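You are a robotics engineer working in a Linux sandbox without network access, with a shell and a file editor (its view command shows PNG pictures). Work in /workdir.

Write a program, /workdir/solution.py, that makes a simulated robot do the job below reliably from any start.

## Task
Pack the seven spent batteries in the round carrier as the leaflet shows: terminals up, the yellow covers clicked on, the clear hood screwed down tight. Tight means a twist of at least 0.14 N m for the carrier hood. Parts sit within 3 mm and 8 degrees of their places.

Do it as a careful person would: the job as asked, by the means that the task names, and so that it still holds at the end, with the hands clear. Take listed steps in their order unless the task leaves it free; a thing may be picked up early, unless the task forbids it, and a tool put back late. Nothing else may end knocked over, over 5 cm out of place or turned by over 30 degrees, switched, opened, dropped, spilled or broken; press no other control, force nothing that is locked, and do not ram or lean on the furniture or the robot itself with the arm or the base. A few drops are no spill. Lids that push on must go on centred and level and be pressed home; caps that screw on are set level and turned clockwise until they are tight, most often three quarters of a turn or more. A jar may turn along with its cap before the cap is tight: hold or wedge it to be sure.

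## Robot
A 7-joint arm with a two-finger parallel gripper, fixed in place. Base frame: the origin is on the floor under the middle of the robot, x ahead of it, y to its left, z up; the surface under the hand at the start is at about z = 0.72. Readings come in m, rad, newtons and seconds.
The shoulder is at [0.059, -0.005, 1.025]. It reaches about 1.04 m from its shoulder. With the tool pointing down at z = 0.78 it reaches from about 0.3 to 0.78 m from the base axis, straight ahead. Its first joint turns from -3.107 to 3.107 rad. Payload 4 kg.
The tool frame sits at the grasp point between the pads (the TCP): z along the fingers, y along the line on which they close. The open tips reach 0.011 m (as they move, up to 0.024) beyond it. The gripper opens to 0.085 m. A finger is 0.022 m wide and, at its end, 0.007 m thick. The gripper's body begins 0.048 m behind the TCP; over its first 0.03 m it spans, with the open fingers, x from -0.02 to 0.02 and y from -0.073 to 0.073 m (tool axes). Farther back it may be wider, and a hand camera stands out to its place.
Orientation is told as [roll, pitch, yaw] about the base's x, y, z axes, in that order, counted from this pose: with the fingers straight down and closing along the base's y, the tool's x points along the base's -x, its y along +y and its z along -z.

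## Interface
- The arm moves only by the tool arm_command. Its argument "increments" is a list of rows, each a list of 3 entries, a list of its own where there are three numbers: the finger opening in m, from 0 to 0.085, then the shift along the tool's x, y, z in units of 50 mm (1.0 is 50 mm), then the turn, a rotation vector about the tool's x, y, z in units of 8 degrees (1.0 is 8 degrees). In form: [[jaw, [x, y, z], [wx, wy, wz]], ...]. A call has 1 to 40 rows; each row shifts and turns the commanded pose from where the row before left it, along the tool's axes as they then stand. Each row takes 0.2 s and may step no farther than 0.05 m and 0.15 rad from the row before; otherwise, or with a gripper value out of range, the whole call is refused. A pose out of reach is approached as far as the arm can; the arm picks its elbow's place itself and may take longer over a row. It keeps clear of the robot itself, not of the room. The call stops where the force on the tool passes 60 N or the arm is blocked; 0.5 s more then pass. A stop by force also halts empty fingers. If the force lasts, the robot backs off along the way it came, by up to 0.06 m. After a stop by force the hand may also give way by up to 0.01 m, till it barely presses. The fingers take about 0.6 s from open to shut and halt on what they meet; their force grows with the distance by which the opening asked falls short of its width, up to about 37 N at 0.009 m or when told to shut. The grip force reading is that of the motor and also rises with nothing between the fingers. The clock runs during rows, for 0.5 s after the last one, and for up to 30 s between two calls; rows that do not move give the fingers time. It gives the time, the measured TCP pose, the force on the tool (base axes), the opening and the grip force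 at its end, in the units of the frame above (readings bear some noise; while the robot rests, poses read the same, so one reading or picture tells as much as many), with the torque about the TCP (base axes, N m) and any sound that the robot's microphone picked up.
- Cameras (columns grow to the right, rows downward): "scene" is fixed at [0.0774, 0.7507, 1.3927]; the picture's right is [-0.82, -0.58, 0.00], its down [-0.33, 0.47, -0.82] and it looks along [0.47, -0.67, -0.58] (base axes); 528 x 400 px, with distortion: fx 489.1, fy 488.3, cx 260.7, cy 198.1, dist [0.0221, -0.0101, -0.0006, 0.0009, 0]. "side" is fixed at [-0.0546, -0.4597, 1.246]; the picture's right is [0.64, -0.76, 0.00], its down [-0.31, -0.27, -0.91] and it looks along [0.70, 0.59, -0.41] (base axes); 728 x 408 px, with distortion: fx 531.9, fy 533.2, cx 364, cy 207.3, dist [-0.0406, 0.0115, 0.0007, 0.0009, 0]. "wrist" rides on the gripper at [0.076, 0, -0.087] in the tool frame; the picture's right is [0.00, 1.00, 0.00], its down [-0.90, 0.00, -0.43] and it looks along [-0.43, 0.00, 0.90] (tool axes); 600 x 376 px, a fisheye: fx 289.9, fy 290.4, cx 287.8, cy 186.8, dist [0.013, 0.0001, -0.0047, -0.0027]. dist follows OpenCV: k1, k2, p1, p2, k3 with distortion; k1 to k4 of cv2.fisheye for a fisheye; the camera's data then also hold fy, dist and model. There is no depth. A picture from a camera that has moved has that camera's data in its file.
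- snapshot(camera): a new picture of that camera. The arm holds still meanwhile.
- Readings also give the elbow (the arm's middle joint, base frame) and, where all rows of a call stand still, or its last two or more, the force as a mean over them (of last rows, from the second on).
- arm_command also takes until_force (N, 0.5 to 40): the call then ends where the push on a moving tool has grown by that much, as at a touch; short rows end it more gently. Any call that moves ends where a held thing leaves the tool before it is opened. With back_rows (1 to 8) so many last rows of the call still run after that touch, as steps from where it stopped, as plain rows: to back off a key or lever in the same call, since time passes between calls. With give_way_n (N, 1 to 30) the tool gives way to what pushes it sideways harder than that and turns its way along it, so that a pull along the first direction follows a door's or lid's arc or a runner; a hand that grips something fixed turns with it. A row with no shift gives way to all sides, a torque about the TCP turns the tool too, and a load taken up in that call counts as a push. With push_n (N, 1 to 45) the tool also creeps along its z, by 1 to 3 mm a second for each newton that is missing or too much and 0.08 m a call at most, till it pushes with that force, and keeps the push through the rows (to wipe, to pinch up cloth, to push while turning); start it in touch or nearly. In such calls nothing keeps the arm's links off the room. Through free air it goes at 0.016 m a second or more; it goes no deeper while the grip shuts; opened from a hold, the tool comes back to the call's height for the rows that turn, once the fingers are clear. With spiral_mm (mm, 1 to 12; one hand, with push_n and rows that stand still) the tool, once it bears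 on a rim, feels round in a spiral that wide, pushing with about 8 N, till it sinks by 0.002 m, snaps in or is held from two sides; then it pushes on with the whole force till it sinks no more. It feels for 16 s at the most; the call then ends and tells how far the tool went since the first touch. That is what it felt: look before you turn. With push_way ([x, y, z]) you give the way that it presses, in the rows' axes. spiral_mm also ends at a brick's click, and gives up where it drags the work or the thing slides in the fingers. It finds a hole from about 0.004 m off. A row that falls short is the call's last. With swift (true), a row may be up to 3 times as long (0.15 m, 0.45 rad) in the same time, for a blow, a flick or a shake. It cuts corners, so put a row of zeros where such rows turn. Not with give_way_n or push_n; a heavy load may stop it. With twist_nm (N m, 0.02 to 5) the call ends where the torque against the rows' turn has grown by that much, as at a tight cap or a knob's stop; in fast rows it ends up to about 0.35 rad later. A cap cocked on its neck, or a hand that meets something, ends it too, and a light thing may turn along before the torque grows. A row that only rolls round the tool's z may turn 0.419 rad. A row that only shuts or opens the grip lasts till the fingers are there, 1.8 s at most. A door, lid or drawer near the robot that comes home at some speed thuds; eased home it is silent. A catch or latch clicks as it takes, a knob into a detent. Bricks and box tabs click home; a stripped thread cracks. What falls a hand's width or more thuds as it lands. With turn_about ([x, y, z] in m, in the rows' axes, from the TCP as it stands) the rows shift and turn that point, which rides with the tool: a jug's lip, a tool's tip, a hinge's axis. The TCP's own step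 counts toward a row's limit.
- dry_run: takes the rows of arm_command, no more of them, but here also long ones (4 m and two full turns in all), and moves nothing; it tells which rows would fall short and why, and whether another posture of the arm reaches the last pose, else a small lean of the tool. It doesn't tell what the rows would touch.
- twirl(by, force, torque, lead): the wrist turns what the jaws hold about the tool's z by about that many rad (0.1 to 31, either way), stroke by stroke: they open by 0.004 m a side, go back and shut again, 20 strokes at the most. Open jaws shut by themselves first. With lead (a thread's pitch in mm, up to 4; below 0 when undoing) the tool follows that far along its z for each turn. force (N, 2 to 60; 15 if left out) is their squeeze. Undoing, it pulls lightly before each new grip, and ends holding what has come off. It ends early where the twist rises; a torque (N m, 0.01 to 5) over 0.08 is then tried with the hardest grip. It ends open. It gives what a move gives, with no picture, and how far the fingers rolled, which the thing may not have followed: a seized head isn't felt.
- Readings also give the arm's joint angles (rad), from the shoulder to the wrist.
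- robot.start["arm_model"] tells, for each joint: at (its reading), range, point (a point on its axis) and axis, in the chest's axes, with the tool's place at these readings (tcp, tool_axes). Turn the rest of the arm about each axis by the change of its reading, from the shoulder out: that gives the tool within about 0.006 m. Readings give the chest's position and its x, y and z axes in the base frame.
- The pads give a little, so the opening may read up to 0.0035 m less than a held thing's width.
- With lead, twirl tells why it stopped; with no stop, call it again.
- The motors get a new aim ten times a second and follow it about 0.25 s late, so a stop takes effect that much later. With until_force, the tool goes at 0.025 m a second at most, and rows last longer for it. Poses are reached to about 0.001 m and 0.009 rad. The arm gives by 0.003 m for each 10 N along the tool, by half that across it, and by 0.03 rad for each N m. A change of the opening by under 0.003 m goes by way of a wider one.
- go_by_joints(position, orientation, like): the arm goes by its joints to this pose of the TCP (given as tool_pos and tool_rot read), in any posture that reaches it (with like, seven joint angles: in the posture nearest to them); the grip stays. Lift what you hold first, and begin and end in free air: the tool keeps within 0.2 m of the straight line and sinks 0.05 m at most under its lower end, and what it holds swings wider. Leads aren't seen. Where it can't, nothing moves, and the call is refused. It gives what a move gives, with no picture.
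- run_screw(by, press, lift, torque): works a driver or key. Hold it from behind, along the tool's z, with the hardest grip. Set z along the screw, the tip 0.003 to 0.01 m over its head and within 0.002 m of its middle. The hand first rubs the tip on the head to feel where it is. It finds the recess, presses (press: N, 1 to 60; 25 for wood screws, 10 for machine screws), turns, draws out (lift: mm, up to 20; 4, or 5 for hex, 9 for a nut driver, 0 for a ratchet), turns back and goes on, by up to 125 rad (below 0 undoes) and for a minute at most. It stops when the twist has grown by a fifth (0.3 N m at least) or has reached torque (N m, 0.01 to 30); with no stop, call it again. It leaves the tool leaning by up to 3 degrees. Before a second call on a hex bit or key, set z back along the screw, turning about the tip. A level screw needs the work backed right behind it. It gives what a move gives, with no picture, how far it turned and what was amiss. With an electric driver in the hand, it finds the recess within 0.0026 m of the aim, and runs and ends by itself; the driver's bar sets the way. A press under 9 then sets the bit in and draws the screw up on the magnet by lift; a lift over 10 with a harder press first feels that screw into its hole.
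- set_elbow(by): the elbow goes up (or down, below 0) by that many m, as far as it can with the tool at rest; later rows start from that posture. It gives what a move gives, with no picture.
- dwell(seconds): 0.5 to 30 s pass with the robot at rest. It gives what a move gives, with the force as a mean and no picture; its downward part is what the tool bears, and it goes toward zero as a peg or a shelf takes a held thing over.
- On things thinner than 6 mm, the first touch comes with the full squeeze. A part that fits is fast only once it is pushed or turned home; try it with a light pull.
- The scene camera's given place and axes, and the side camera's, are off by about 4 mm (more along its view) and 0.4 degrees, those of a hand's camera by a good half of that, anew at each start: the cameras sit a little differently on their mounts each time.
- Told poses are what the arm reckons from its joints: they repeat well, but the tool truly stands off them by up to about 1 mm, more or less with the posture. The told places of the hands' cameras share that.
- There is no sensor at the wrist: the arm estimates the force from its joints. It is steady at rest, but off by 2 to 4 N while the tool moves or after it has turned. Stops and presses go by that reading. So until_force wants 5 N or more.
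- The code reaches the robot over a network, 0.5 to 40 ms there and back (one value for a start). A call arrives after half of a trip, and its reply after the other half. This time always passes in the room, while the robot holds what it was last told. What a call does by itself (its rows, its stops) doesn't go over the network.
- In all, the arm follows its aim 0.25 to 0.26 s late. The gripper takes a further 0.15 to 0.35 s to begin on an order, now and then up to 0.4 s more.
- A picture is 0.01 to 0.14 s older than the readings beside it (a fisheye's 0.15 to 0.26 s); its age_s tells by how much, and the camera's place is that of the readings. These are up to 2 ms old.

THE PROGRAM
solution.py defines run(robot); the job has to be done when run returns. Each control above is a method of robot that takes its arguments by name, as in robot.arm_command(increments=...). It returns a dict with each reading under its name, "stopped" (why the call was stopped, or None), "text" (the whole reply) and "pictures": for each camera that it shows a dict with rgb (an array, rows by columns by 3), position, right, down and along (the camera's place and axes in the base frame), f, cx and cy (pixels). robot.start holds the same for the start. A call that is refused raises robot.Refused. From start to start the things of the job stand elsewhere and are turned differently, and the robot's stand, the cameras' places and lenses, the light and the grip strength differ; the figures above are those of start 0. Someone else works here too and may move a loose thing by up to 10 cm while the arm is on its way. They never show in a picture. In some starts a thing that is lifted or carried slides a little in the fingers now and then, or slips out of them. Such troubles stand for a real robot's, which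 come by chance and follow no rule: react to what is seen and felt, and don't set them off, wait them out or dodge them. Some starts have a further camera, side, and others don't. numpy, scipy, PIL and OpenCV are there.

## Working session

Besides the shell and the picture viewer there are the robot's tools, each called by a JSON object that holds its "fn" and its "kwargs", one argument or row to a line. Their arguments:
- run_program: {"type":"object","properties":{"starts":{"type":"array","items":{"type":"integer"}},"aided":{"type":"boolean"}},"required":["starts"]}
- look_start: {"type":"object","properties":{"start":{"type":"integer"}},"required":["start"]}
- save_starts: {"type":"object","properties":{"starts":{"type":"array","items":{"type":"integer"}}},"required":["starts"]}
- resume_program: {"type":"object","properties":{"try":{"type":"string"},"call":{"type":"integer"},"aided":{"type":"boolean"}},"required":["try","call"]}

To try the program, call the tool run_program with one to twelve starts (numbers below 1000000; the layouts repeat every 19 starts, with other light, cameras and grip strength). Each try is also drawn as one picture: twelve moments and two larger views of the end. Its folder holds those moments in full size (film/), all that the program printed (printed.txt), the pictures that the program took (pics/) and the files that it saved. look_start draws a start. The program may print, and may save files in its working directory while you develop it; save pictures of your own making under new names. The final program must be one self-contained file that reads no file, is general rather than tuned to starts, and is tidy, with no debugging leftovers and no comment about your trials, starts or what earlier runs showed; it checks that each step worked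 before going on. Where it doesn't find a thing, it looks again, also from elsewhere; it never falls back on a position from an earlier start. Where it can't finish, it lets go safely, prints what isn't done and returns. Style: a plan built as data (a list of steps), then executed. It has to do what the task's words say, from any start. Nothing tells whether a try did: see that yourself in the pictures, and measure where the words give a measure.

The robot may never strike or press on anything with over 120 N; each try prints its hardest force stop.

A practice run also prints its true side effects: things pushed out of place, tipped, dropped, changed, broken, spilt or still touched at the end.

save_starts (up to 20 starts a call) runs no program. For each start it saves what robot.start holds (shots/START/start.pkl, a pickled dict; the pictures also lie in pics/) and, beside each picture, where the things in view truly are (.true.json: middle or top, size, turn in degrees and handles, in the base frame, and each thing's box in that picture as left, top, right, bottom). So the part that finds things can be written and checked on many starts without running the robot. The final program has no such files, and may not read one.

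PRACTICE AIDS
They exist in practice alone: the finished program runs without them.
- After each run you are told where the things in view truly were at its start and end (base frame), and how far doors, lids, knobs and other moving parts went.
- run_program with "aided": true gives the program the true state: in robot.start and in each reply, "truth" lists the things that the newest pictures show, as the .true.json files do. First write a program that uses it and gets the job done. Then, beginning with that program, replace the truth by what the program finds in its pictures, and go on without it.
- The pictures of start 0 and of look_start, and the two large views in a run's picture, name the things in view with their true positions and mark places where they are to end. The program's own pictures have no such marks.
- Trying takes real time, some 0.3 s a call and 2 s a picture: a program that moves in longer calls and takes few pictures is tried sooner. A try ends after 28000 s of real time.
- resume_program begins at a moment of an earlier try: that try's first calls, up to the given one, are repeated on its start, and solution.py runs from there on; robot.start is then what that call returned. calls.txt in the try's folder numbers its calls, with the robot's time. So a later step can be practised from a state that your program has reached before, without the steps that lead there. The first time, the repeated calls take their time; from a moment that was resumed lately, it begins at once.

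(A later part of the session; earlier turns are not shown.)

{"fn": "run_program", "kwargs": {
  "starts": [108,109,110,111,112,113,114,115]
}}

```text
start 108: the program ran to its end; ended at 508 s after 273 calls; force stops 0; side effects: none; picture: runs/020_start108/film.png
truly, at the start (base frame, m): large battery middle [0.565, 0.051, 0.76], turned 105.0 degrees; block battery middle [0.774, -0.113, 0.744], turned 73.0 degrees; medium battery middle [0.47, -0.14, 0.745], turned 121.0 degrees; block battery middle [0.567, -0.107, 0.753], turned -41.0 degrees; large battery middle [0.624, -0.085, 0.76], turned 54.0 degrees; block battery middle [0.463, 0.007, 0.744], turned -55.0 degrees; medium battery middle [0.59, -0.219, 0.745], turned -17.0 degrees; terminal cover middle [0.497, 0.301, 0.737], turned 39.0 degrees; terminal cover middle [0.549, -0.05, 0.737], turned -78.0 degrees; terminal cover middle [0.726, -0.185, 0.728], turned 109.0 degrees; carrier hood middle [0.569, 0.468, 0.779], turned -112.0 degrees
truly, at the end (base frame, m): large battery middle [0.645, 0.181, 0.77], turned 165.0 degrees; block battery middle [0.575, 0.126, 0.763], turned 77.0 degrees; medium battery middle [0.575, 0.236, 0.764], turned 134.0 degrees; block battery middle [0.536, 0.206, 0.763], turned -26.0 degrees; large battery middle [0.535, 0.156, 0.77], turned 95.0 degrees; block battery middle [0.623, 0.225, 0.763], turned -129.0 degrees; medium battery middle [0.623, 0.137, 0.764], turned 7.0 degrees; terminal cover middle [0.536, 0.206, 0.784], turned -26.0 degrees; terminal cover middle [0.623, 0.225, 0.784], turned 51.0 degrees; terminal cover middle [0.575, 0.126, 0.784], turned 77.0 degrees; carrier hood middle [0.587, 0.181, 0.789], turned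 -128.0 degrees; battery carrier middle [0.587, 0.181, 0.779], turned -90.0 degrees; battery board middle [0.585, 0.18, 0.724], turned -90.0 degrees; leaflet middle [0.8, 0.18, 0.853], turned -90.0 degrees; foil-lined carton top front flap middle [0.934, 0.145, 0.905], turned to -35.1 degrees (shut 90.0, open 0.0); green-marked carton top front flap middle [0.933, 0.311, 0.956], turned to -1.0 degrees (shut 90.0, open 0.0)
truly, parts that move: red carton top front flap turns from 90 (shut) to 0 (open) degrees: -52.8 at the start, -52.8 to -52.8 on the way, -52.8 at the end; green-marked carton top front flap turns from 90 (shut) to 0 (open) degrees: -1 at the start, -1 to -1 on the way, -1 at the end; plain carton top front flap turns from 90 (shut) to 0 (open) degrees: 2 at the start, 2 to 2 on the way, 2 at the end; foil-lined carton top front flap turns from 90 (shut) to 0 (open) degrees: -35.1 at the start, -35.1 to -35.1 on the way, -35.1 at the end; small carton top front flap turns from 90 (shut) to 0 (open) degrees: 48.2 at the start, 48.2 to 48.2 on the way, 48.2 at the end; small carton tape length turns from 0 (shut) to 165 (open) degrees: -90 at the start, -90 to -90 on the way, -90 at the end; plain carton tape length turns from 0 (shut) to 165 (open) degrees: -90 at the start, -90 to -90 on the way, -90 at the end; small carton top left flap turns from 90 (shut) to 0 (open) degrees: -12 at the start, -12 to -12 on the way, -12 at the end
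The carrier is packed and its hood is tight.

start 109: the program ran to its end; ended at 606 s after 317 calls; force stops 0; side effects: none; picture: runs/020_start109/film.png
truly, at the start (base frame, m): large battery middle [0.684, -0.073, 0.76], turned 175.0 degrees; block battery middle [0.624, -0.065, 0.753], turned -111.0 degrees; medium battery middle [0.698, -0.178, 0.745], turned -158.0 degrees; block battery middle [0.778, -0.044, 0.733], turned 171.0 degrees; large battery middle [0.677, -0.014, 0.76], turned 100.0 degrees; block battery middle [0.556, 0.039, 0.753], turned 53.0 degrees; medium battery middle [0.644, -0.184, 0.745], turned 37.0 degrees; terminal cover middle [0.632, 0.105, 0.737], turned -129.0 degrees; terminal cover middle [0.568, -0.036, 0.737], turned -40.0 degrees; terminal cover middle [0.626, 0.035, 0.737], turned -15.0 degrees; carrier hood middle [0.585, 0.471, 0.779], turned -137.0 degrees
truly, at the end (base frame, m): large battery middle [0.585, 0.205, 0.77], turned -145.0 degrees; block battery middle [0.673, 0.274, 0.763], turned -129.0 degrees; medium battery middle [0.624, 0.285, 0.764], turned -159.0 degrees; block battery middle [0.624, 0.174, 0.763], turned -103.0 degrees; large battery middle [0.694, 0.23, 0.77], turned 158.0 degrees; block battery middle [0.585, 0.255, 0.763], turned 154.0 degrees; medium battery middle [0.672, 0.185, 0.764], turned 77.0 degrees; terminal cover middle [0.673, 0.274, 0.784], turned -129.0 degrees; terminal cover middle [0.585, 0.255, 0.784], turned -25.0 degrees; terminal cover middle [0.624, 0.174, 0.784], turned -103.0 degrees; carrier hood middle [0.636, 0.23, 0.789], turned -127.0 degrees; battery carrier middle [0.636, 0.23, 0.779], turned -90.0 degrees; battery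 board middle [0.635, 0.23, 0.724], turned -90.0 degrees; leaflet middle [0.85, 0.23, 0.853], turned -90.0 degrees; green-marked carton top front flap middle [0.983, 0.36, 0.956], turned to -1.0 degrees (shut 90.0, open 0.0); green-marked carton middle [0.983, 0.36, 0.821], turned -94.0 degrees
truly, parts that move: red carton top front flap turns from 90 (shut) to 0 (open) degrees: -52.8 at the start, -52.8 to -52.8 on the way, -52.8 at the end; green-marked carton top front flap turns from 90 (shut) to 0 (open) degrees: -1 at the start, -1 to -1 on the way, -1 at the end; plain carton top front flap turns from 90 (shut) to 0 (open) degrees: 2 at the start, 2 to 2 on the way, 2 at the end; small carton top front flap turns from 90 (shut) to 0 (open) degrees: 48.2 at the start, 48.2 to 48.2 on the way, 48.2 at the end; small carton tape length turns from 0 (shut) to 165 (open) degrees: -90 at the start, -90 to -90 on the way, -90 at the end; plain carton tape length turns from 0 (shut) to 165 (open) degrees: -90 at the start, -90 to -90 on the way, -90 at the end; small carton top left flap turns from 90 (shut) to 0 (open) degrees: -12 at the start, -12 to -12 on the way, -12 at the end; small carton far side panel turns from 0 (shut) to 88 (open) degrees: 0 at the start, 0 to 0 on the way, 0 at the end
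Could not put a block battery into socket 6 this time: the block slipped out of the fingers.
The carrier is packed and its hood is tight.

start 110: the program ran to its end; ended at 774 s after 385 calls; force stops 0; side effects: none; picture: runs/020_start110/film.png
truly, at the start (base frame, m): large battery middle [0.743, -0.213, 0.76], turned -75.0 degrees; block battery middle [0.563, -0.291, 0.744], turned 24.0 degrees; medium battery middle [0.564, -0.187, 0.745], turned -177.0 degrees; block battery middle [0.866, -0.218, 0.744], turned -104.0 degrees; large battery middle [0.68, -0.182, 0.76], turned -21.0 degrees; block battery middle [0.709, -0.367, 0.744], turned -119.0 degrees; medium battery middle [0.616, -0.297, 0.745], turned -43.0 degrees; terminal cover middle [0.671, -0.093, 0.737], turned -91.0 degrees; terminal cover middle [0.715, -0.114, 0.737], turned -163.0 degrees; terminal cover middle [0.605, -0.094, 0.737], turned -123.0 degrees; carrier hood middle [0.633, 0.309, 0.777], turned 154.0 degrees
truly, at the end (base frame, m): large battery middle [0.637, 0.006, 0.77], turned -155.0 degrees; block battery middle [0.724, 0.075, 0.763], turned 51.0 degrees; medium battery middle [0.676, 0.086, 0.764], turned -119.0 degrees; block battery middle [0.676, -0.025, 0.763], turned -103.0 degrees; large battery middle [0.745, 0.03, 0.77], turned 39.0 degrees; block battery middle [0.636, 0.056, 0.763], turned -26.0 degrees; medium battery middle [0.724, -0.014, 0.764], turned 115.0 degrees; terminal cover middle [0.676, -0.025, 0.784], turned -104.0 degrees; terminal cover middle [0.636, 0.056, 0.784], turned 154.0 degrees; terminal cover middle [0.724, 0.075, 0.784], turned -129.0 degrees; carrier hood middle [0.688, 0.03, 0.789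], turned 128.0 degrees; battery carrier middle [0.688, 0.03, 0.779], turned -90.0 degrees; battery board middle [0.685, 0.03, 0.724], turned -90.0 degrees; leaflet middle [0.9, 0.03, 0.853], turned -90.0 degrees; green-marked carton top front flap middle [1.033, 0.16, 0.956], turned to -1.0 degrees (shut 90.0, open 0.0); green-marked carton middle [1.033, 0.16, 0.821], turned -94.0 degrees
truly, parts that move: red carton top front flap turns from 90 (shut) to 0 (open) degrees: -52.8 at the start, -52.8 to -52.8 on the way, -52.8 at the end; green-marked carton top front flap turns from 90 (shut) to 0 (open) degrees: -1 at the start, -1 to -1 on the way, -1 at the end; plain carton top front flap turns from 90 (shut) to 0 (open) degrees: 2 at the start, 2 to 2 on the way, 2 at the end; small carton top front flap turns from 90 (shut) to 0 (open) degrees: 48.2 at the start, 48.2 to 48.2 on the way, 48.2 at the end; small carton tape length turns from 0 (shut) to 165 (open) degrees: -90 at the start, -90 to -90 on the way, -90 at the end; plain carton tape length turns from 0 (shut) to 165 (open) degrees: -90 at the start, -90 to -90 on the way, -90 at the end; green-marked carton tape length turns from 0 (shut) to 165 (open) degrees: -90 at the start, -90 to -90 on the way, -90 at the end; small carton far side panel turns from 0 (shut) to 88 (open) degrees: 0 at the start, 0 to 0 on the way, 0 at the end
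Could not put a medium battery into socket 7 this time: the medium slipped out of the fingers.
Could not put a medium battery into socket 7 this time: the medium slipped out of the fingers.
Could not put a medium battery into socket 7 this time: the medium slipped out of the fingers.
Could not put a block battery into socket 4 this time: the block slipped out of the fingers.
Could not put a block battery into socket 6 this time: the block slipped out of the fingers.
The carrier is packed and its hood is tight.

start 111: the program ran to its end; ended at 565 s after 318 calls; force stops 0; side effects: none; picture: runs/020_start111/film.png
truly, at the start (base frame, m): large battery middle [0.457, 0.202, 0.751], turned 170.0 degrees; block battery middle [0.533, -0.206, 0.729], turned -167.0 degrees; medium battery middle [0.768, -0.176, 0.745], turned 28.0 degrees; block battery middle [0.46, -0.004, 0.744], turned 88.0 degrees; large battery middle [0.611, -0.256, 0.751], turned -119.0 degrees; block battery middle [0.649, 0.011, 0.753], turned 44.0 degrees; medium battery middle [0.587, -0.005, 0.754], turned -90.0 degrees; terminal cover middle [0.767, -0.122, 0.728], turned 62.0 degrees; terminal cover middle [0.582, -0.139, 0.737], turned -179.0 degrees; terminal cover middle [0.538, -0.249, 0.728], turned 174.0 degrees; carrier hood middle [0.562, 0.388, 0.779], turned -91.0 degrees; battery carrier middle [0.585, 0.13, 0.779], turned -90.0 degrees; battery board middle [0.585, 0.13, 0.724], turned -90.0 degrees
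truly, at the end (base frame, m): large battery middle [0.534, 0.105, 0.77], turned -150.0 degrees; block battery middle [0.574, 0.075, 0.763], turned -103.0 degrees; medium battery middle [0.621, 0.086, 0.764], turned 38.0 degrees; block battery middle [0.622, 0.174, 0.763], turned 51.0 degrees; large battery middle [0.643, 0.13, 0.77], turned 0.0 degrees; block battery middle [0.534, 0.155, 0.763], turned 154.0 degrees; medium battery middle [0.574, 0.185, 0.764], turned -139.0 degrees; terminal cover middle [0.574, 0.075, 0.784], turned 77.0 degrees; terminal cover middle [0.534, 0.155, 0.784], turned -26.0 degrees; terminal cover middle [0.622, 0.174, 0.784], turned -129.0 degrees; carrier hood middle [0.586, 0.13, 0.789], turned -84.0 degrees; battery carrier middle [0.586, 0.13, 0.779], turned -90.0 degrees; battery board middle [0.585, 0.13, 0.724], turned -90.0 degrees; leaflet middle [0.8, 0.13, 0.853], turned -90.0 degrees; foil-lined carton top front flap middle [0.934, 0.095, 0.905], turned to -35.1 degrees (shut 90.0, open 0.0); green-marked carton top front flap middle [0.933, 0.26, 0.956], turned to -1.0 degrees (shut 90.0, open 0.0)
truly, parts that move: red carton top front flap turns from 90 (shut) to 0 (open) degrees: -52.8 at the start, -52.8 to -52.8 on the way, -52.8 at the end; green-marked carton top front flap turns from 90 (shut) to 0 (open) degrees: -1 at the start, -1 to -1 on the way, -1 at the end; foil-lined carton top front flap turns from 90 (shut) to 0 (open) degrees: -35.1 at the start, -35.1 to -35.1 on the way, -35.1 at the end; plain carton top front flap turns from 90 (shut) to 0 (open) degrees: 2 at the start, 2 to 2 on the way, 2 at the end; small carton top front flap turns from 90 (shut) to 0 (open) degrees: 48.2 at the start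, 48.2 to 48.2 on the way, 48.2 at the end; small carton tape length turns from 0 (shut) to 165 (open) degrees: -90 at the start, -90 to -90 on the way, -90 at the end; small carton top left flap turns from 90 (shut) to 0 (open) degrees: -12 at the start, -12 to -12 on the way, -12 at the end; small carton far side panel turns from 0 (shut) to 88 (open) degrees: 0 at the start, 0 to 0 on the way, 0 at the end
The carrier is packed and its hood is tight.

start 112: the program ran to its end; ended at 582 s after 313 calls; force stops 0; side effects: none; picture: runs/020_start112/film.png
truly, at the start (base frame, m): large battery middle [0.799, -0.149, 0.751], turned 33.0 degrees; block battery middle [0.589, -0.026, 0.753], turned -122.0 degrees; medium battery middle [0.568, -0.129, 0.754], turned 15.0 degrees; block battery middle [0.645, 0.009, 0.753], turned 3.0 degrees; large battery middle [0.571, -0.198, 0.751], turned -64.0 degrees; block battery middle [0.705, -0.199, 0.744], turned -4.0 degrees; medium battery middle [0.696, -0.086, 0.754], turned 107.0 degrees; terminal cover middle [0.522, -0.181, 0.732], turned 99.0 degrees; terminal cover middle [0.51, -0.097, 0.728], turned -132.0 degrees; terminal cover middle [0.526, 0.003, 0.736], turned -136.0 degrees; carrier hood middle [0.613, 0.43, 0.779], turned -119.0 degrees; battery carrier middle [0.635, 0.13, 0.779], turned -90.0 degrees; battery board middle [0.635, 0.13, 0.724], turned -90.0 degrees
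truly, at the end (base frame, m): large battery middle [0.586, 0.106, 0.77], turned 28.0 degrees; block battery middle [0.673, 0.175, 0.763], turned -129.0 degrees; medium battery middle [0.625, 0.185, 0.764], turned 89.0 degrees; block battery middle [0.586, 0.155, 0.763], turned -26.0 degrees; large battery middle [0.694, 0.13, 0.77], turned -90.0 degrees; block battery middle [0.624, 0.075, 0.763], turned 77.0 degrees; medium battery middle [0.672, 0.086, 0.764], turned 159.0 degrees; terminal cover middle [0.586, 0.155, 0.784], turned 154.0 degrees; terminal cover middle [0.624, 0.075, 0.784], turned -103.0 degrees; terminal cover middle [0.673, 0.175, 0.784], turned -129.0 degrees; carrier hood middle [0.637, 0.13, 0.789], turned -38.0 degrees; battery carrier middle [0.637, 0.13, 0.779], turned -90.0 degrees; battery board middle [0.635, 0.13, 0.724], turned -90.0 degrees; leaflet middle [0.85, 0.13, 0.853], turned -90.0 degrees; green-marked carton top front flap middle [0.983, 0.26, 0.956], turned to -1.0 degrees (shut 90.0, open 0.0); green-marked carton middle [0.983, 0.26, 0.821], turned -94.0 degrees
truly, parts that move: red carton top front flap turns from 90 (shut) to 0 (open) degrees: -52.8 at the start, -52.8 to -52.8 on the way, -52.8 at the end; green-marked carton top front flap turns from 90 (shut) to 0 (open) degrees: -1 at the start, -1 to -1 on the way, -1 at the end; plain carton top front flap turns from 90 (shut) to 0 (open) degrees: 2 at the start, 2 to 2 on the way, 2 at the end; small carton top front flap turns from 90 (shut) to 0 (open) degrees: 48.2 at the start, 48.2 to 48.2 on the way, 48.2 at the end; small carton tape length turns from 0 (shut) to 165 (open) degrees: -90 at the start, -90 to -90 on the way, -90 at the end; green-marked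 carton tape length turns from 0 (shut) to 165 (open) degrees: -90 at the start, -90 to -90 on the way, -90 at the end; plain carton tape length turns from 0 (shut) to 165 (open) degrees: -90 at the start, -90 to -90 on the way, -90 at the end; small carton far side panel turns from 0 (shut) to 88 (open) degrees: 0 at the start, 0 to 0 on the way, 0 at the end
Could not put a large battery into socket 1 this time: the fingers did not close on the large.
The carrier is packed and its hood is tight.

start 113: the program ran to its end; ended at 369 s after 121 calls; force stops 0; side effects: none; picture: runs/020_start113/film.png
truly, at the start (base frame, m): large battery middle [0.667, -0.217, 0.76], turned -51.0 degrees; block battery middle [0.565, -0.315, 0.744], turned 18.0 degrees; medium battery middle [0.524, -0.262, 0.733], turned 179.0 degrees; block battery middle [0.495, -0.302, 0.744], turned 44.0 degrees; large battery middle [0.66, -0.151, 0.76], turned -171.0 degrees; block battery middle [0.559, -0.046, 0.753], turned -114.0 degrees; medium battery middle [0.589, -0.091, 0.754], turned 79.0 degrees; terminal cover middle [0.74, -0.207, 0.728], turned 161.0 degrees; terminal cover middle [0.468, -0.188, 0.733], turned -178.0 degrees; terminal cover middle [0.605, -0.182, 0.737], turned 46.0 degrees; carrier hood middle [0.577, 0.357, 0.779], turned 94.0 degrees; battery carrier middle [0.585, 0.08, 0.779], turned -90.0 degrees; battery board middle [0.585, 0.08, 0.724], turned -90.0 degrees
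truly, at the end (base frame, m): large battery middle [0.642, 0.079, 0.77], turned -81.0 degrees; block battery middle [0.565, -0.315, 0.744], turned 18.0 degrees; medium battery middle [0.524, -0.262, 0.733], turned 179.0 degrees; block battery middle [0.495, -0.302, 0.744], turned 44.0 degrees; large battery middle [0.699, 0.082, 0.743], turned 0.0 degrees; block battery middle [0.559, -0.046, 0.753], turned -114.0 degrees; medium battery middle [0.589, -0.091, 0.754], turned 79.0 degrees; terminal cover middle [0.74, -0.207, 0.728], turned 161.0 degrees; terminal cover middle [0.468, -0.188, 0.733], turned -178.0 degrees; terminal cover middle [0.605, -0.182, 0.737], turned 46.0 degrees; carrier hood middle [0.577, 0.357, 0.779], turned 94.0 degrees; leaflet middle [0.804, 0.08, 0.853], turned -90.0 degrees; battery carrier middle [0.585, 0.08, 0.779], turned -90.0 degrees; battery board middle [0.585, 0.08, 0.724], turned -90.0 degrees; plain carton top front flap middle [0.95, -0.114, 0.944], turned to 2.0 degrees (shut 90.0, open 0.0); foil-lined carton middle [0.954, 0.044, 0.801], turned -93.0 degrees
truly, parts that move: red carton top front flap turns from 90 (shut) to 0 (open) degrees: -52.8 at the start, -52.8 to -52.8 on the way, -52.8 at the end; green-marked carton top front flap turns from 90 (shut) to 0 (open) degrees: -1 at the start, -1 to -1 on the way, -1 at the end; foil-lined carton top front flap turns from 90 (shut) to 0 (open) degrees: -35.1 at the start, -35.1 to -35.1 on the way, -35.1 at the end; plain carton top front flap turns from 90 (shut) to 0 (open) degrees: 2 at the start, 2 to 2 on the way, 2 at the end; small carton top front flap turns from 90 (shut) to 0 (open) degrees: 48.2 at the start, 48.2 to 48.2 on the way, 48.2 at the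 end; plain carton tape length turns from 0 (shut) to 165 (open) degrees: -90 at the start, -90 to -90 on the way, -90 at the end; small carton tape length turns from 0 (shut) to 165 (open) degrees: -90 at the start, -90 to -90 on the way, -90 at the end
Could not put a large battery into socket 1 this time: the large slipped out of the fingers.
Could not put a large battery into socket 5 this time: the hand cannot get at the large.
Could not put a large battery into socket 5 this time: the hand cannot get at the large.
Could not put a large battery into socket 5 this time: the hand cannot get at the large.
Could not put a large battery into socket 5 this time: the hand cannot get at the large.
Could not put a large battery into socket 5 this time: the hand cannot get at the large.
Could not put a large battery into socket 5 this time: the hand cannot get at the large.
Could not put a large battery into socket 5 this time: the hand cannot get at the large.
Could not put a large battery into socket 5 this time: the hand cannot get at the large.
Not done: put a large battery into socket 5; put a medium battery into socket 3; put a medium battery into socket 7; put a block battery into socket 2; put a block battery into socket 4; put a block battery into socket 6; click a cover onto the battery in socket 2; click a cover onto the battery in socket 4; click a cover onto the battery in socket 6; check the packed carrier; set the hood on; screw the hood tight; take the hand away.

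start 114: the program ran to its end; ended at 539 s after 290 calls; force stops 0; side effects: none; picture: runs/020_start114/film.png
truly, at the start (base frame, m): large battery middle [0.536, -0.015, 0.76], turned 144.0 degrees; block battery middle [0.557, -0.193, 0.744], turned 67.0 degrees; medium battery middle [0.601, -0.161, 0.745], turned 98.0 degrees; block battery middle [0.511, 0.117, 0.744], turned -174.0 degrees; large battery middle [0.62, 0.035, 0.76], turned -175.0 degrees; block battery middle [0.736, -0.108, 0.753], turned 89.0 degrees; medium battery middle [0.65, -0.088, 0.754], turned 54.0 degrees; terminal cover middle [0.757, -0.178, 0.728], turned -64.0 degrees; terminal cover middle [0.525, -0.078, 0.735], turned 27.0 degrees; terminal cover middle [0.526, -0.137, 0.732], turned 167.0 degrees; carrier hood middle [0.595, 0.421, 0.779], turned -165.0 degrees; battery carrier middle [0.635, 0.18, 0.779], turned -90.0 degrees; battery board middle [0.635, 0.18, 0.724], turned -90.0 degrees; leaflet middle [0.85, 0.18, 0.853], turned -90.0 degrees
truly, at the end (base frame, m): large battery middle [0.585, 0.157, 0.77], turned -145.0 degrees; block battery middle [0.624, 0.126, 0.763], turned 77.0 degrees; medium battery middle [0.673, 0.137, 0.764], turned 137.0 degrees; block battery middle [0.586, 0.206, 0.763], turned 154.0 degrees; large battery middle [0.694, 0.181, 0.77], turned -99.0 degrees; block battery middle [0.673, 0.226, 0.763], turned 51.0 degrees; medium battery middle [0.625, 0.236, 0.764], turned 156.0 degrees; terminal cover middle [0.673, 0.226, 0.784], turned 51.0 degrees; terminal cover middle [0.586, 0.206, 0.784], turned 154.0 degrees; terminal cover middle [0.624, 0.126, 0.784], turned -103.0 degrees; carrier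 hood middle [0.637, 0.181, 0.789], turned -82.0 degrees; battery carrier middle [0.637, 0.181, 0.779], turned -90.0 degrees; battery board middle [0.635, 0.18, 0.724], turned -90.0 degrees; leaflet middle [0.85, 0.18, 0.853], turned -90.0 degrees; foil-lined carton top front flap middle [0.984, 0.145, 0.905], turned to -35.1 degrees (shut 90.0, open 0.0); green-marked carton top front flap middle [0.983, 0.31, 0.956], turned to -1.0 degrees (shut 90.0, open 0.0)
truly, parts that move: red carton top front flap turns from 90 (shut) to 0 (open) degrees: -52.8 at the start, -52.8 to -52.8 on the way, -52.8 at the end; green-marked carton top front flap turns from 90 (shut) to 0 (open) degrees: -1 at the start, -1 to -1 on the way, -1 at the end; foil-lined carton top front flap turns from 90 (shut) to 0 (open) degrees: -35.1 at the start, -35.1 to -35.1 on the way, -35.1 at the end; plain carton top front flap turns from 90 (shut) to 0 (open) degrees: 2 at the start, 2 to 2 on the way, 2 at the end; small carton top front flap turns from 90 (shut) to 0 (open) degrees: 48.2 at the start, 48.2 to 48.2 on the way, 48.2 at the end; small carton tape length turns from 0 (shut) to 165 (open) degrees: -90 at the start, -90 to -90 on the way, -90 at the end; plain carton tape length turns from 0 (shut) to 165 (open) degrees: -90 at the start, -90 to -90 on the way, -90 at the end; green-marked carton tape length turns from 0 (shut) to 165 (open) degrees: -90 at the start, -90 to -90 on the way, -90 at the end
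The carrier is packed and its hood is tight.

start 115: the program ran to its end; ended at 592 s after 314 calls; force stops 0; side effects: none; picture: runs/020_start115/film.png
truly, at the start (base frame, m): large battery middle [0.535, -0.1, 0.76], turned 36.0 degrees; block battery middle [0.517, -0.246, 0.744], turned -15.0 degrees; medium battery middle [0.672, -0.208, 0.754], turned 61.0 degrees; block battery middle [0.585, -0.126, 0.753], turned -91.0 degrees; large battery middle [0.779, -0.197, 0.751], turned 134.0 degrees; block battery middle [0.522, 0.227, 0.753], turned 2.0 degrees; medium battery middle [0.624, -0.043, 0.754], turned 74.0 degrees; terminal cover middle [0.739, -0.253, 0.728], turned -168.0 degrees; terminal cover middle [0.472, -0.163, 0.735], turned -50.0 degrees; terminal cover middle [0.604, -0.302, 0.728], turned 136.0 degrees; carrier hood middle [0.57, 0.384, 0.779], turned -76.0 degrees; battery carrier middle [0.585, 0.08, 0.779], turned -90.0 degrees; battery board middle [0.585, 0.08, 0.724], turned -90.0 degrees; leaflet middle [0.8, 0.08, 0.853], turned -90.0 degrees; plain carton top front flap middle [0.95, -0.114, 0.944], turned to 2.0 degrees (shut 90.0, open 0.0)
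truly, at the end (base frame, m): large battery middle [0.644, 0.08, 0.77], turned 117.0 degrees; block battery middle [0.535, 0.105, 0.763], turned -26.0 degrees; medium battery middle [0.622, 0.036, 0.764], turned 99.0 degrees; block battery middle [0.622, 0.124, 0.763], turned -129.0 degrees; large battery middle [0.535, 0.056, 0.77], turned -115.0 degrees; block battery middle [0.574, 0.025, 0.763], turned -103.0 degrees; medium battery middle [0.574, 0.136, 0.764], turned 162.0 degrees; terminal cover middle [0.535, 0.105, 0.784], turned 154.0 degrees; terminal cover middle [0.574, 0.025, 0.784], turned 77.0 degrees; terminal cover middle [0.622, 0.124, 0.784], turned -129.0 degrees; carrier hood middle [0.586, 0.08, 0.789], turned 8.0 degrees; battery carrier middle [0.586, 0.08, 0.779], turned -90.0 degrees; battery board middle [0.585, 0.08, 0.724], turned -90.0 degrees; leaflet middle [0.8, 0.08, 0.853], turned -90.0 degrees; green-marked carton top front flap middle [0.933, 0.21, 0.956], turned to -1.0 degrees (shut 90.0, open 0.0); green-marked carton middle [0.933, 0.21, 0.821], turned -94.0 degrees
truly, parts that move: plain carton top front flap turns from 90 (shut) to 0 (open) degrees: 2 at the start, 2 to 2 on the way, 2 at the end; red carton top front flap turns from 90 (shut) to 0 (open) degrees: -52.8 at the start, -52.8 to -52.8 on the way, -52.8 at the end; green-marked carton top front flap turns from 90 (shut) to 0 (open) degrees: -1 at the start, -1 to -1 on the way, -1 at the end; small carton top front flap turns from 90 (shut) to 0 (open) degrees: 48.2 at the start, 48.2 to 48.2 on the way, 48.2 at the end; plain carton tape length turns from 0 (shut) to 165 (open) degrees: -90 at the start, -90 to -90 on the way, -90 at the end; small carton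 tape length turns from 0 (shut) to 165 (open) degrees: -90 at the start, -90 to -90 on the way, -90 at the end; small carton far side panel turns from 0 (shut) to 88 (open) degrees: 0 at the start, 0 to 0 on the way, 0 at the end; small carton top left flap turns from 90 (shut) to 0 (open) degrees: -12 at the start, -12 to -12 on the way, -12 at the end
Could not put a large battery into socket 1 this time: the large slipped out of the fingers.
The carrier is packed and its hood is tight.
```

View /workdir/runs/020_start113/film.png

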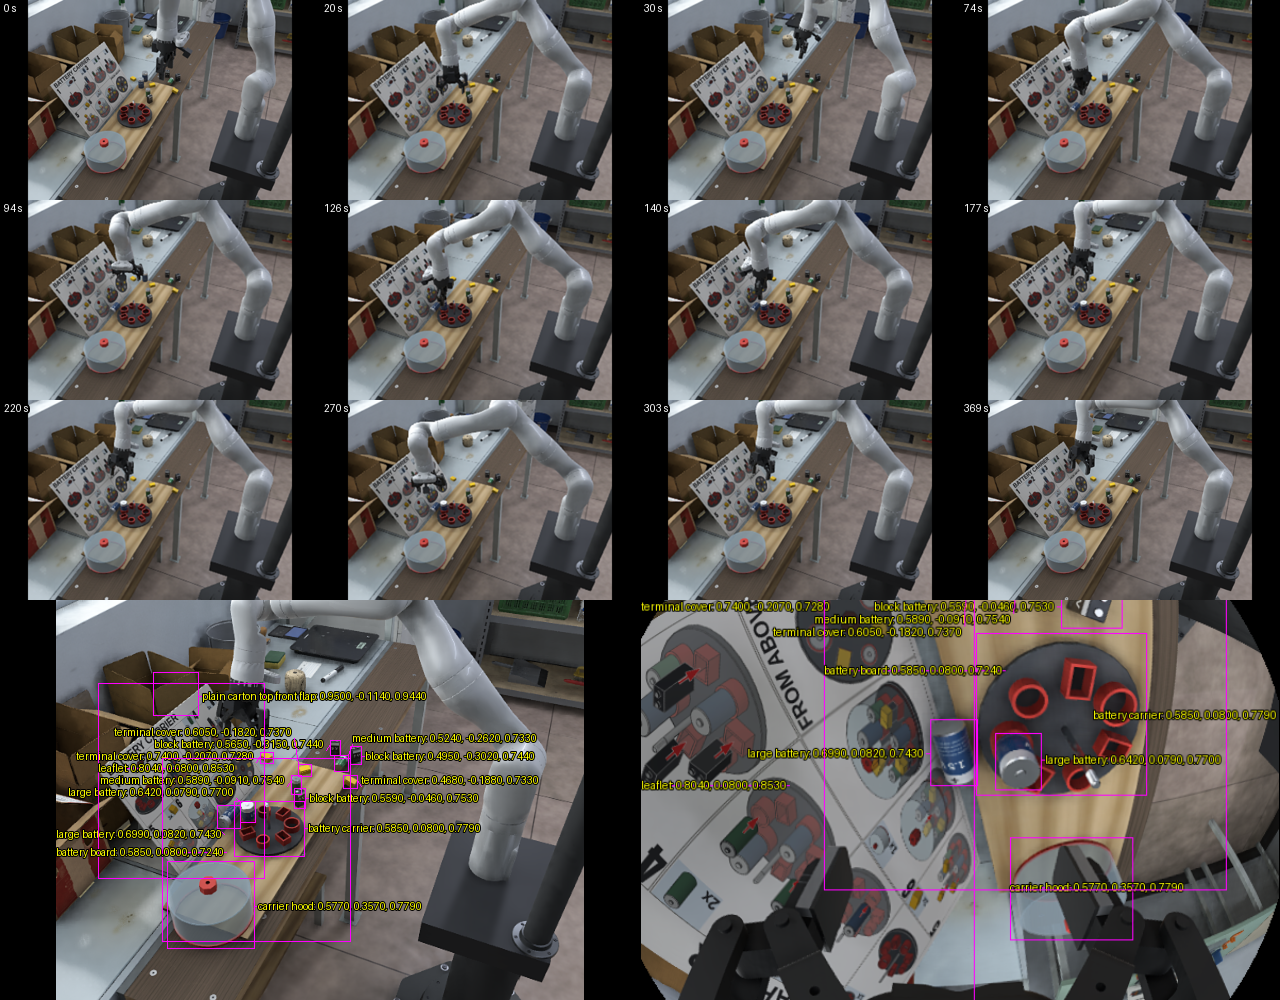

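```bash
cd /workdir/dev; head -70 ../runs/020_start113/log.txt | cut -c1-170; cat m6_plan.py
```

```text
[30#20] find_carrier True [0.584 0.08  0.729] 0 0.65
[30#20] calib 0.23  (-2.4 -0.8 -1.3)
[30#20] find 9 views; missing {}
[30#20]     hood [0.577 0.357 0.821] q=0.70 tilt 0 
[30#20]     cover [ 0.605 -0.182  0.738] q=0.79 tilt 0 
[30#20]     cover [ 0.468 -0.188  0.735] q=0.76 tilt 22 
[30#20]     medium [ 0.524 -0.262  0.734] q=0.67 tilt 90 
[30#20]     medium [ 0.589 -0.091  0.755] q=0.65 tilt 0 
[30#20]     cover [ 0.741 -0.207  0.729] q=0.71 tilt 0 
[30#20]     block [ 0.559 -0.046  0.754] q=0.70 tilt 0 
[30#20]     large [ 0.667 -0.216  0.761] q=0.62 tilt 0 
[30#20]     block [ 0.565 -0.314  0.745] q=0.69 tilt 0 
[30#20]     large [ 0.66  -0.15   0.761] q=0.60 tilt 0 
[30#20]     block [ 0.494 -0.303  0.745] q=0.64 tilt 0 
[30#20] PACK large 0
[62#22]  sharpen pic10 large True [ 0.659 -0.152  0.761] moved (-0.7 -1.2 0.0) q=0.59 tilt 0 
[69#26]  picked d0 cost 0.0 w=0.0328 tooltilt 0
[74#27]      go_b  z=0.8669 F=[-0.9, -0.2, 1.0] Tz=0.07 w=0.0 ff=27.4 the held thing left the tool; the commanded pose
[74#27] TROUBLE the large slipped out of the fingers
[76#28] PACK large 0
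[76#28] SEARCH {'large': 1} [[0.652, -0.038, 0.817], [0.643, 0.077, 0.844]]
[95#37] find 3 views; missing {}
[95#37]     large [0.699 0.082 0.743] q=0.62 tilt 93 
[112#39]  sharpen pic14 large True [ 0.667 -0.217  0.761] moved (0.2 -0.2 0.0) q=0.63 tilt 0 
[120#43]  picked d0 cost 0.0 w=0.0328 tooltilt 0
[122#45]   hold pic15 (-0.5 0.1 0.2) pitch -1.0 q=0.76 
[122#45]   carrier pic15 True moved (-0.3 -0.3 -0.4) q=0.67 shown=0.57 
[130#49]      arm_  z=0.7942 F=[0.0, -0.9, 0.1] Tz=0.0 w=0.0328 ff=36.2 stopped in row 11: the force on the tool changed
[130#49]   lowered short=0.3 lateral (0.0 -0.3)
[131#50]      arm_ {'push_n': 15} z=0.7941 F=[-3.6, -0.9, 13.9] Tz=-0.03 w=0.0328 ff=35.8 
[134#53]   carrier pic16 True moved (-0.3 0.2 0.0) q=0.65 shown=0.54 
[134#53]   seated pic[16] large True q=0.74 
[134#53] PACK large 4
[134#53] TROUBLE the hand cannot get at the large
[139#54] PACK large 4
[139#54] SEARCH {'large': 1} [[0.699, 0.082, 0.743]]
[160#64]   carrier pic17 True moved (0.4 -0.2 0.2) q=0.67 shown=0.76 
[160#64]   carrier pic19 True moved (-0.4 0.6 -0.2) q=0.63 shown=0.83 
[160#64] find 3 views; missing {}
[160#64]     large [0.698 0.082 0.744] q=0.69 tilt 88 
[160#64] TROUBLE the hand cannot get at the large
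[177#65] PACK large 4
[177#65] SEARCH {'large': 1} [[0.698, 0.082, 0.744]]
[192#73]   carrier pic20 True moved (0.1 0.1 -0.1) q=0.66 shown=0.82 
[192#73]   carrier pic22 True moved (0.5 -0.5 0.0) q=0.66 shown=0.86 
[192#73] find 3 views; missing {}
[192#73]     large [0.698 0.082 0.744] q=0.67 tilt 88 
[192#73] TROUBLE the hand cannot get at the large
[206#74] PACK large 4
[206#74] SEARCH {'large': 1} [[0.698, 0.082, 0.744]]
[221#82]   carrier pic23 True moved (0.2 -0.1 0.1) q=0.68 shown=0.77 
[221#82]   carrier pic25 True moved (-0.6 0.4 -0.1) q=0.63 shown=0.82 
[221#82] find 3 views; missing {}
[221#82]     large [0.699 0.082 0.743] q=0.61 tilt 88 
[221#82] TROUBLE the hand cannot get at the large
[238#83] PACK large 4
[238#83] SEARCH {'large': 1} [[0.699, 0.082, 0.743]]
[253#91]   carrier pic26 True moved (-0.0 0.0 -0.2) q=0.65 shown=0.81 
[253#91]   carrier pic28 True moved (0.4 -0.4 0.2) q=0.66 shown=0.85 
[253#91] find 3 views; missing {}
[253#91]     large [0.699 0.067 0.744] q=0.60 tilt 92 
[253#91] TROUBLE the hand cannot get at the large
[270#92] PACK large 4
[270#92] SEARCH {'large': 1} [[0.699, 0.067, 0.744]]
[285#100]   carrier pic29 True moved (0.1 0.1 0.2) q=0.67 shown=0.70 
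[285#100]   carrier pic31 True moved (-0.6 0.6 -0.0) q=0.62 shown=0.82 
[285#100] find 3 views; missing {}
[285#100]     large [0.699 0.082 0.744] q=0.56 tilt 88 
[285#100] TROUBLE the hand cannot get at the large
[303#101] PACK large 4


# ---------------------------------------------------------------- choosing grasps and places

GRIP = {kind: size[1] for kind, size in SIZE.items()} | {"hood": KNOB_FLATS}
HOVER = {"large": 0.074, "medium": 0.074, "block": 0.074, "cover": 0.037, "hood": 0.104}    # over the seat
PINCH = {"large": 0.008, "medium": 0.010, "block": 0.008, "cover": 0.003, "hood": 0.003}    # over the middle
# With their costs: how far the tips reach past the pinch, and how far from the part the fingers come in.
BITES = ((0.008, 0.0), (0.005, 0.3), (0.002, 0.9), (-0.001, 2.0), (-0.006, 5.0))
FINGER_GAPS = ((0.009, 0.0), (0.005, 0.8), (0.003, 3.0))
# The room beside the hand and its cost; as a last resort the fingers may brush past what stands there.
CRAMPED = (-0.004, 0.0005, 0.0018, 0.0022, 0.008), (90.0, 25.0, 11.0, 1.5, 0.0)
SAFE_DEPTH = 0.007                  # with less of a part between them, the tips ride up over its edges
RELEASE = 0.008                     # how much the fingers open to let go
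LEAD_IN = 0.035                     # the straight, guarded end of the way to a grasp
STEEPEST = np.radians(78)
SKEWS = np.radians([0, -15, 15, -30, 30, -45, 45])
REST_WAYS = spin(1, np.radians([0, 90, -90, 180]))  # upright, lying or overturned, with the fingers at its sides
REST_COSTS = np.array([0, 6, 6, 14])

# hold is the part's pose in the tool frame; span is its width as the fingers come in; detours counts
# how often, at most, it must be put down and gripped anew before it can be packed.
Grasp = namedtuple("Grasp", "tool hold width span opening detours cost", defaults=[None] * 6 + [np.inf])


def squared(hold):
    """The turn about a held part's axis that puts the line on which the fingers close along y."""
    return pose(rotation=spin(2, np.arctan2(hold[1, 0], hold[1, 1])))


@lru_cache(None)
def ways_to_hold(kind):
    """Tool poses in a part's frame, and for each the width gripped, the detours and the cost."""
    count = {"large": 24, "medium": 24, "hood": 8}.get(kind, 4)
    headings = (np.arange(count) + 0.5 * (kind == "hood")) * 2 * np.pi / count
    around, pitch, bite = grid(headings, np.radians(np.arange(-165, 181, 15)), range(len(BITES))).T
    bite, cost = np.array(BITES)[bite.astype(int)].T
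    lengthwise = (np.abs(np.sin(pitch)) < 0.3) & (kind in SOCKETS)
    cost[~lengthwise & (bite < (0 if kind in ROUND else -0.003))] = np.inf
    across = (np.abs(np.cos(around)) > 0.5) | (kind in ROUND)
    width, depth = np.where(across, GRIP[kind], SIZE[kind][0]), np.where(across, *SIZE[kind][:2])
    behind = np.abs(np.cos(pitch)) * (SIZE[kind][2] / 2 - PINCH[kind]) + np.abs(np.sin(pitch)) * depth / 2
    cost += 4000 * np.maximum(SAFE_DEPTH - behind - bite, 0)
    rotation = pointing_down(0, pitch)
    pinch = np.where(np.abs(pitch) < 2.7, PINCH[kind], -PINCH[kind])[:, None] * UP
    square = pose(pinch - rotation[..., 2] * (tip_reach(width) - bite)[:, None], rotation)

    def can_rest(way, height):
        tools = pose(rotation=way) @ square
        lowest = (tools[:, 2, :3] @ hand_points(GRIP[kind]).T).min(1) + tools[:, 2, 3]
        return (tools[:, 2, 2] < -np.cos(STEEPEST)) & (lowest + height > 0.0017)

    if kind == "hood":
        detours = np.where(can_rest(UPRIGHT, KNOB_HEIGHT / 2), 0, np.inf)
    else:
        detours = np.select([across & (np.abs(pitch) < 0.01), can_rest(UPRIGHT, SIZE[kind][2] / 2),
                             can_rest(REST_WAYS[1], depth / 2) | can_rest(REST_WAYS[2], depth / 2)], [0, 1, 2], 4)
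    steepness = np.abs(pitch) if kind == "hood" else np.maximum(np.abs(pitch) - 0.8, 0) * (detours == 1)
    return pose(rotation=spin(2, around)) @ square, width, detours, cost + 3.5 * detours + 2 * steepness


def choose_grasp(scene, part, arm):
    """The best way to grip a loose part, if any. Fingers that come in askew turn the part as they close."""
    holds, widths, detours, costs = ways_to_hold(part.kind)
    skews = SKEWS[:1] if part.kind in ROUND and tilt(part.frame) < 1 else SKEWS
    tools = pose(part.frame[:3, 3], spin(2, skews) @ part.frame[:3, :3])[:, None] @ holds
    skew, way = np.nonzero(np.isfinite(costs) & (tools[..., 2, 2] < -np.cos(STEEPEST)))
    tools = tools[skew, way]
    awkward = np.maximum(*(arm.kinematics.best(backed_off(tools, back), arm.joints)[1] for back in (0, LEAD_IN)))
    costs = (costs[way] + 0.5 * awkward + 0.5 * np.arccos(np.minimum(-tools[:, 2, 2], 1)) ** 2
             + (skew > 0) * (4 + 4 * np.abs(skews[skew])))
    floors, obstacles = scene.floors() + part.solids[:-1], scene.obstacles(part)
    best = Grasp()
    for index in np.argsort(costs):
        if costs[index] >= best.cost:
            break
        tool, width = tools[index], widths[way[index]]
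        span = 2 * np.abs(apply(inverse(tool), part.solids[-1].outline)[:, 1]).max() if skew[index] else width
        under = clearance(hand_points(width), tool, floors)
        for finger_gap, extra in FINGER_GAPS if under > 0.0012 else ():
            opening = round(min(span + 2 * finger_gap, OPEN), 3)
            low = min(under, clearance(hand_points(opening), tool, floors))
            side = clearance(hand_points(opening), backed_off(tool, (0, 0.015, LEAD_IN)), obstacles).min()
            repeats = sum(gap(old.tool, tool) < 0.005 and abs(old.tool[:3, 1] @ tool[:3, 1]) > 0.98
                          and abs(old.opening - opening) < 0.002 for old in scene.failed)
            total = costs[index] + extra + np.interp(side, *CRAMPED) + 400 * max(0.003 - low, 0) + 6 * repeats
            if low > 0.0012 and side > CRAMPED[0][0] and total < best.cost:
                best = Grasp(tool, inverse(holds[way[index]]), width, span, opening, detours[way[index]], total)
    return best


def handiest(scene, part, grasp, arm, rests, costs, lift, room):
    """Of some poses for the held part, the best one in which the hand can let go of it, or None."""
    tools = rests @ inverse(grasp.hold)
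    costs = costs + 0.5 * np.maximum(*(arm.kinematics.best(shifted(tools, rise * UP), arm.joints)[1]
                                       for rise in (0, lift)))
    costs[tools[:, 2, 2] > -np.cos(STEEPEST + 0.1)] = np.inf
    floors, obstacles = scene.floors(), scene.obstacles(part)
    best, least = None, np.inf
    for index in np.argsort(costs):
        if costs[index] >= least:
            break
        side = clearance(hand_points(grasp.width + RELEASE), tools[index], obstacles)
        total = costs[index] + 2 * max(1 - side / room, 0)
        if total < least and side > 0.001 and clearance(hand_points(grasp.width), tools[index], floors) > 0.0003:
            best, least = rests[index], total
    return best


def choose_way_round(scene, part, grasp, arm, seat):
    """How the held part is best turned in its seat, as a pose in the seat's frame, or None."""
    angles = np.radians(np.arange(0, 360, 15 if part.kind in ROUND else 180))
    rests = turned(seat, angles) @ squared(grasp.hold)
    best = handiest(scene, part, grasp, arm, rests, 0.5 * np.sin(angles) ** 2, HOVER[part.kind], 0.007)
    return None if best is None else inverse(seat) @ best


def choose_rest(scene, part, grasp, arm):
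    """A free place at which to put the held part down, upright if the hand allows, or None."""
    step = 0.02
    spots = grid(np.arange(BENCH_FRONT + 0.03, LEAFLET_BACK - 0.1, step), np.arange(-0.4, 0.41, step), [0])
    edge = (np.abs(spots[:, :2]) - np.array(BOARD[:2]) / 2).max(1)
    spots = apply(scene.board, spots)
    radius = max(SIZE[part.kind]) / 2
    room = clearance(np.array([(0, 0, 0.01), (0, 0, 0.06)]), pose(spots), scene.obstacles(part), 0.15) - radius
    reach = length((spots - arm.kinematics.shoulder)[:, :2])
    costs = (length(spots - part.frame[:3, 3]) * 3 + 0.8 * (edge > 0) + 40 * np.maximum(0.05 - room, 0)
             + 15 * np.maximum(np.abs(reach - 0.5) - 0.12, 0))
    usable = np.flatnonzero((np.abs(edge) > min(radius, 0.05) + 0.005) & (room > 0.015))
    usable = usable[np.argsort(costs[usable])[:40]]
    spot, around, way = grid(usable, np.radians(np.arange(0, 360, 30)), range(len(REST_WAYS))).T
    spot, way = spot.astype(int), way.astype(int)
    rests = scene.rested(part.kind, pose(spots[spot], spin(2, around) @ REST_WAYS[way]) @ squared(grasp.hold))
    outwards = (rests[:, :3, 2] * unit(spots[spot] - arm.kinematics.shoulder)).sum(1)
    return handiest(scene, part, grasp, arm, rests, costs[spot] + REST_COSTS[way] + 2 * outwards, LEAD_IN, 0.025)
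```

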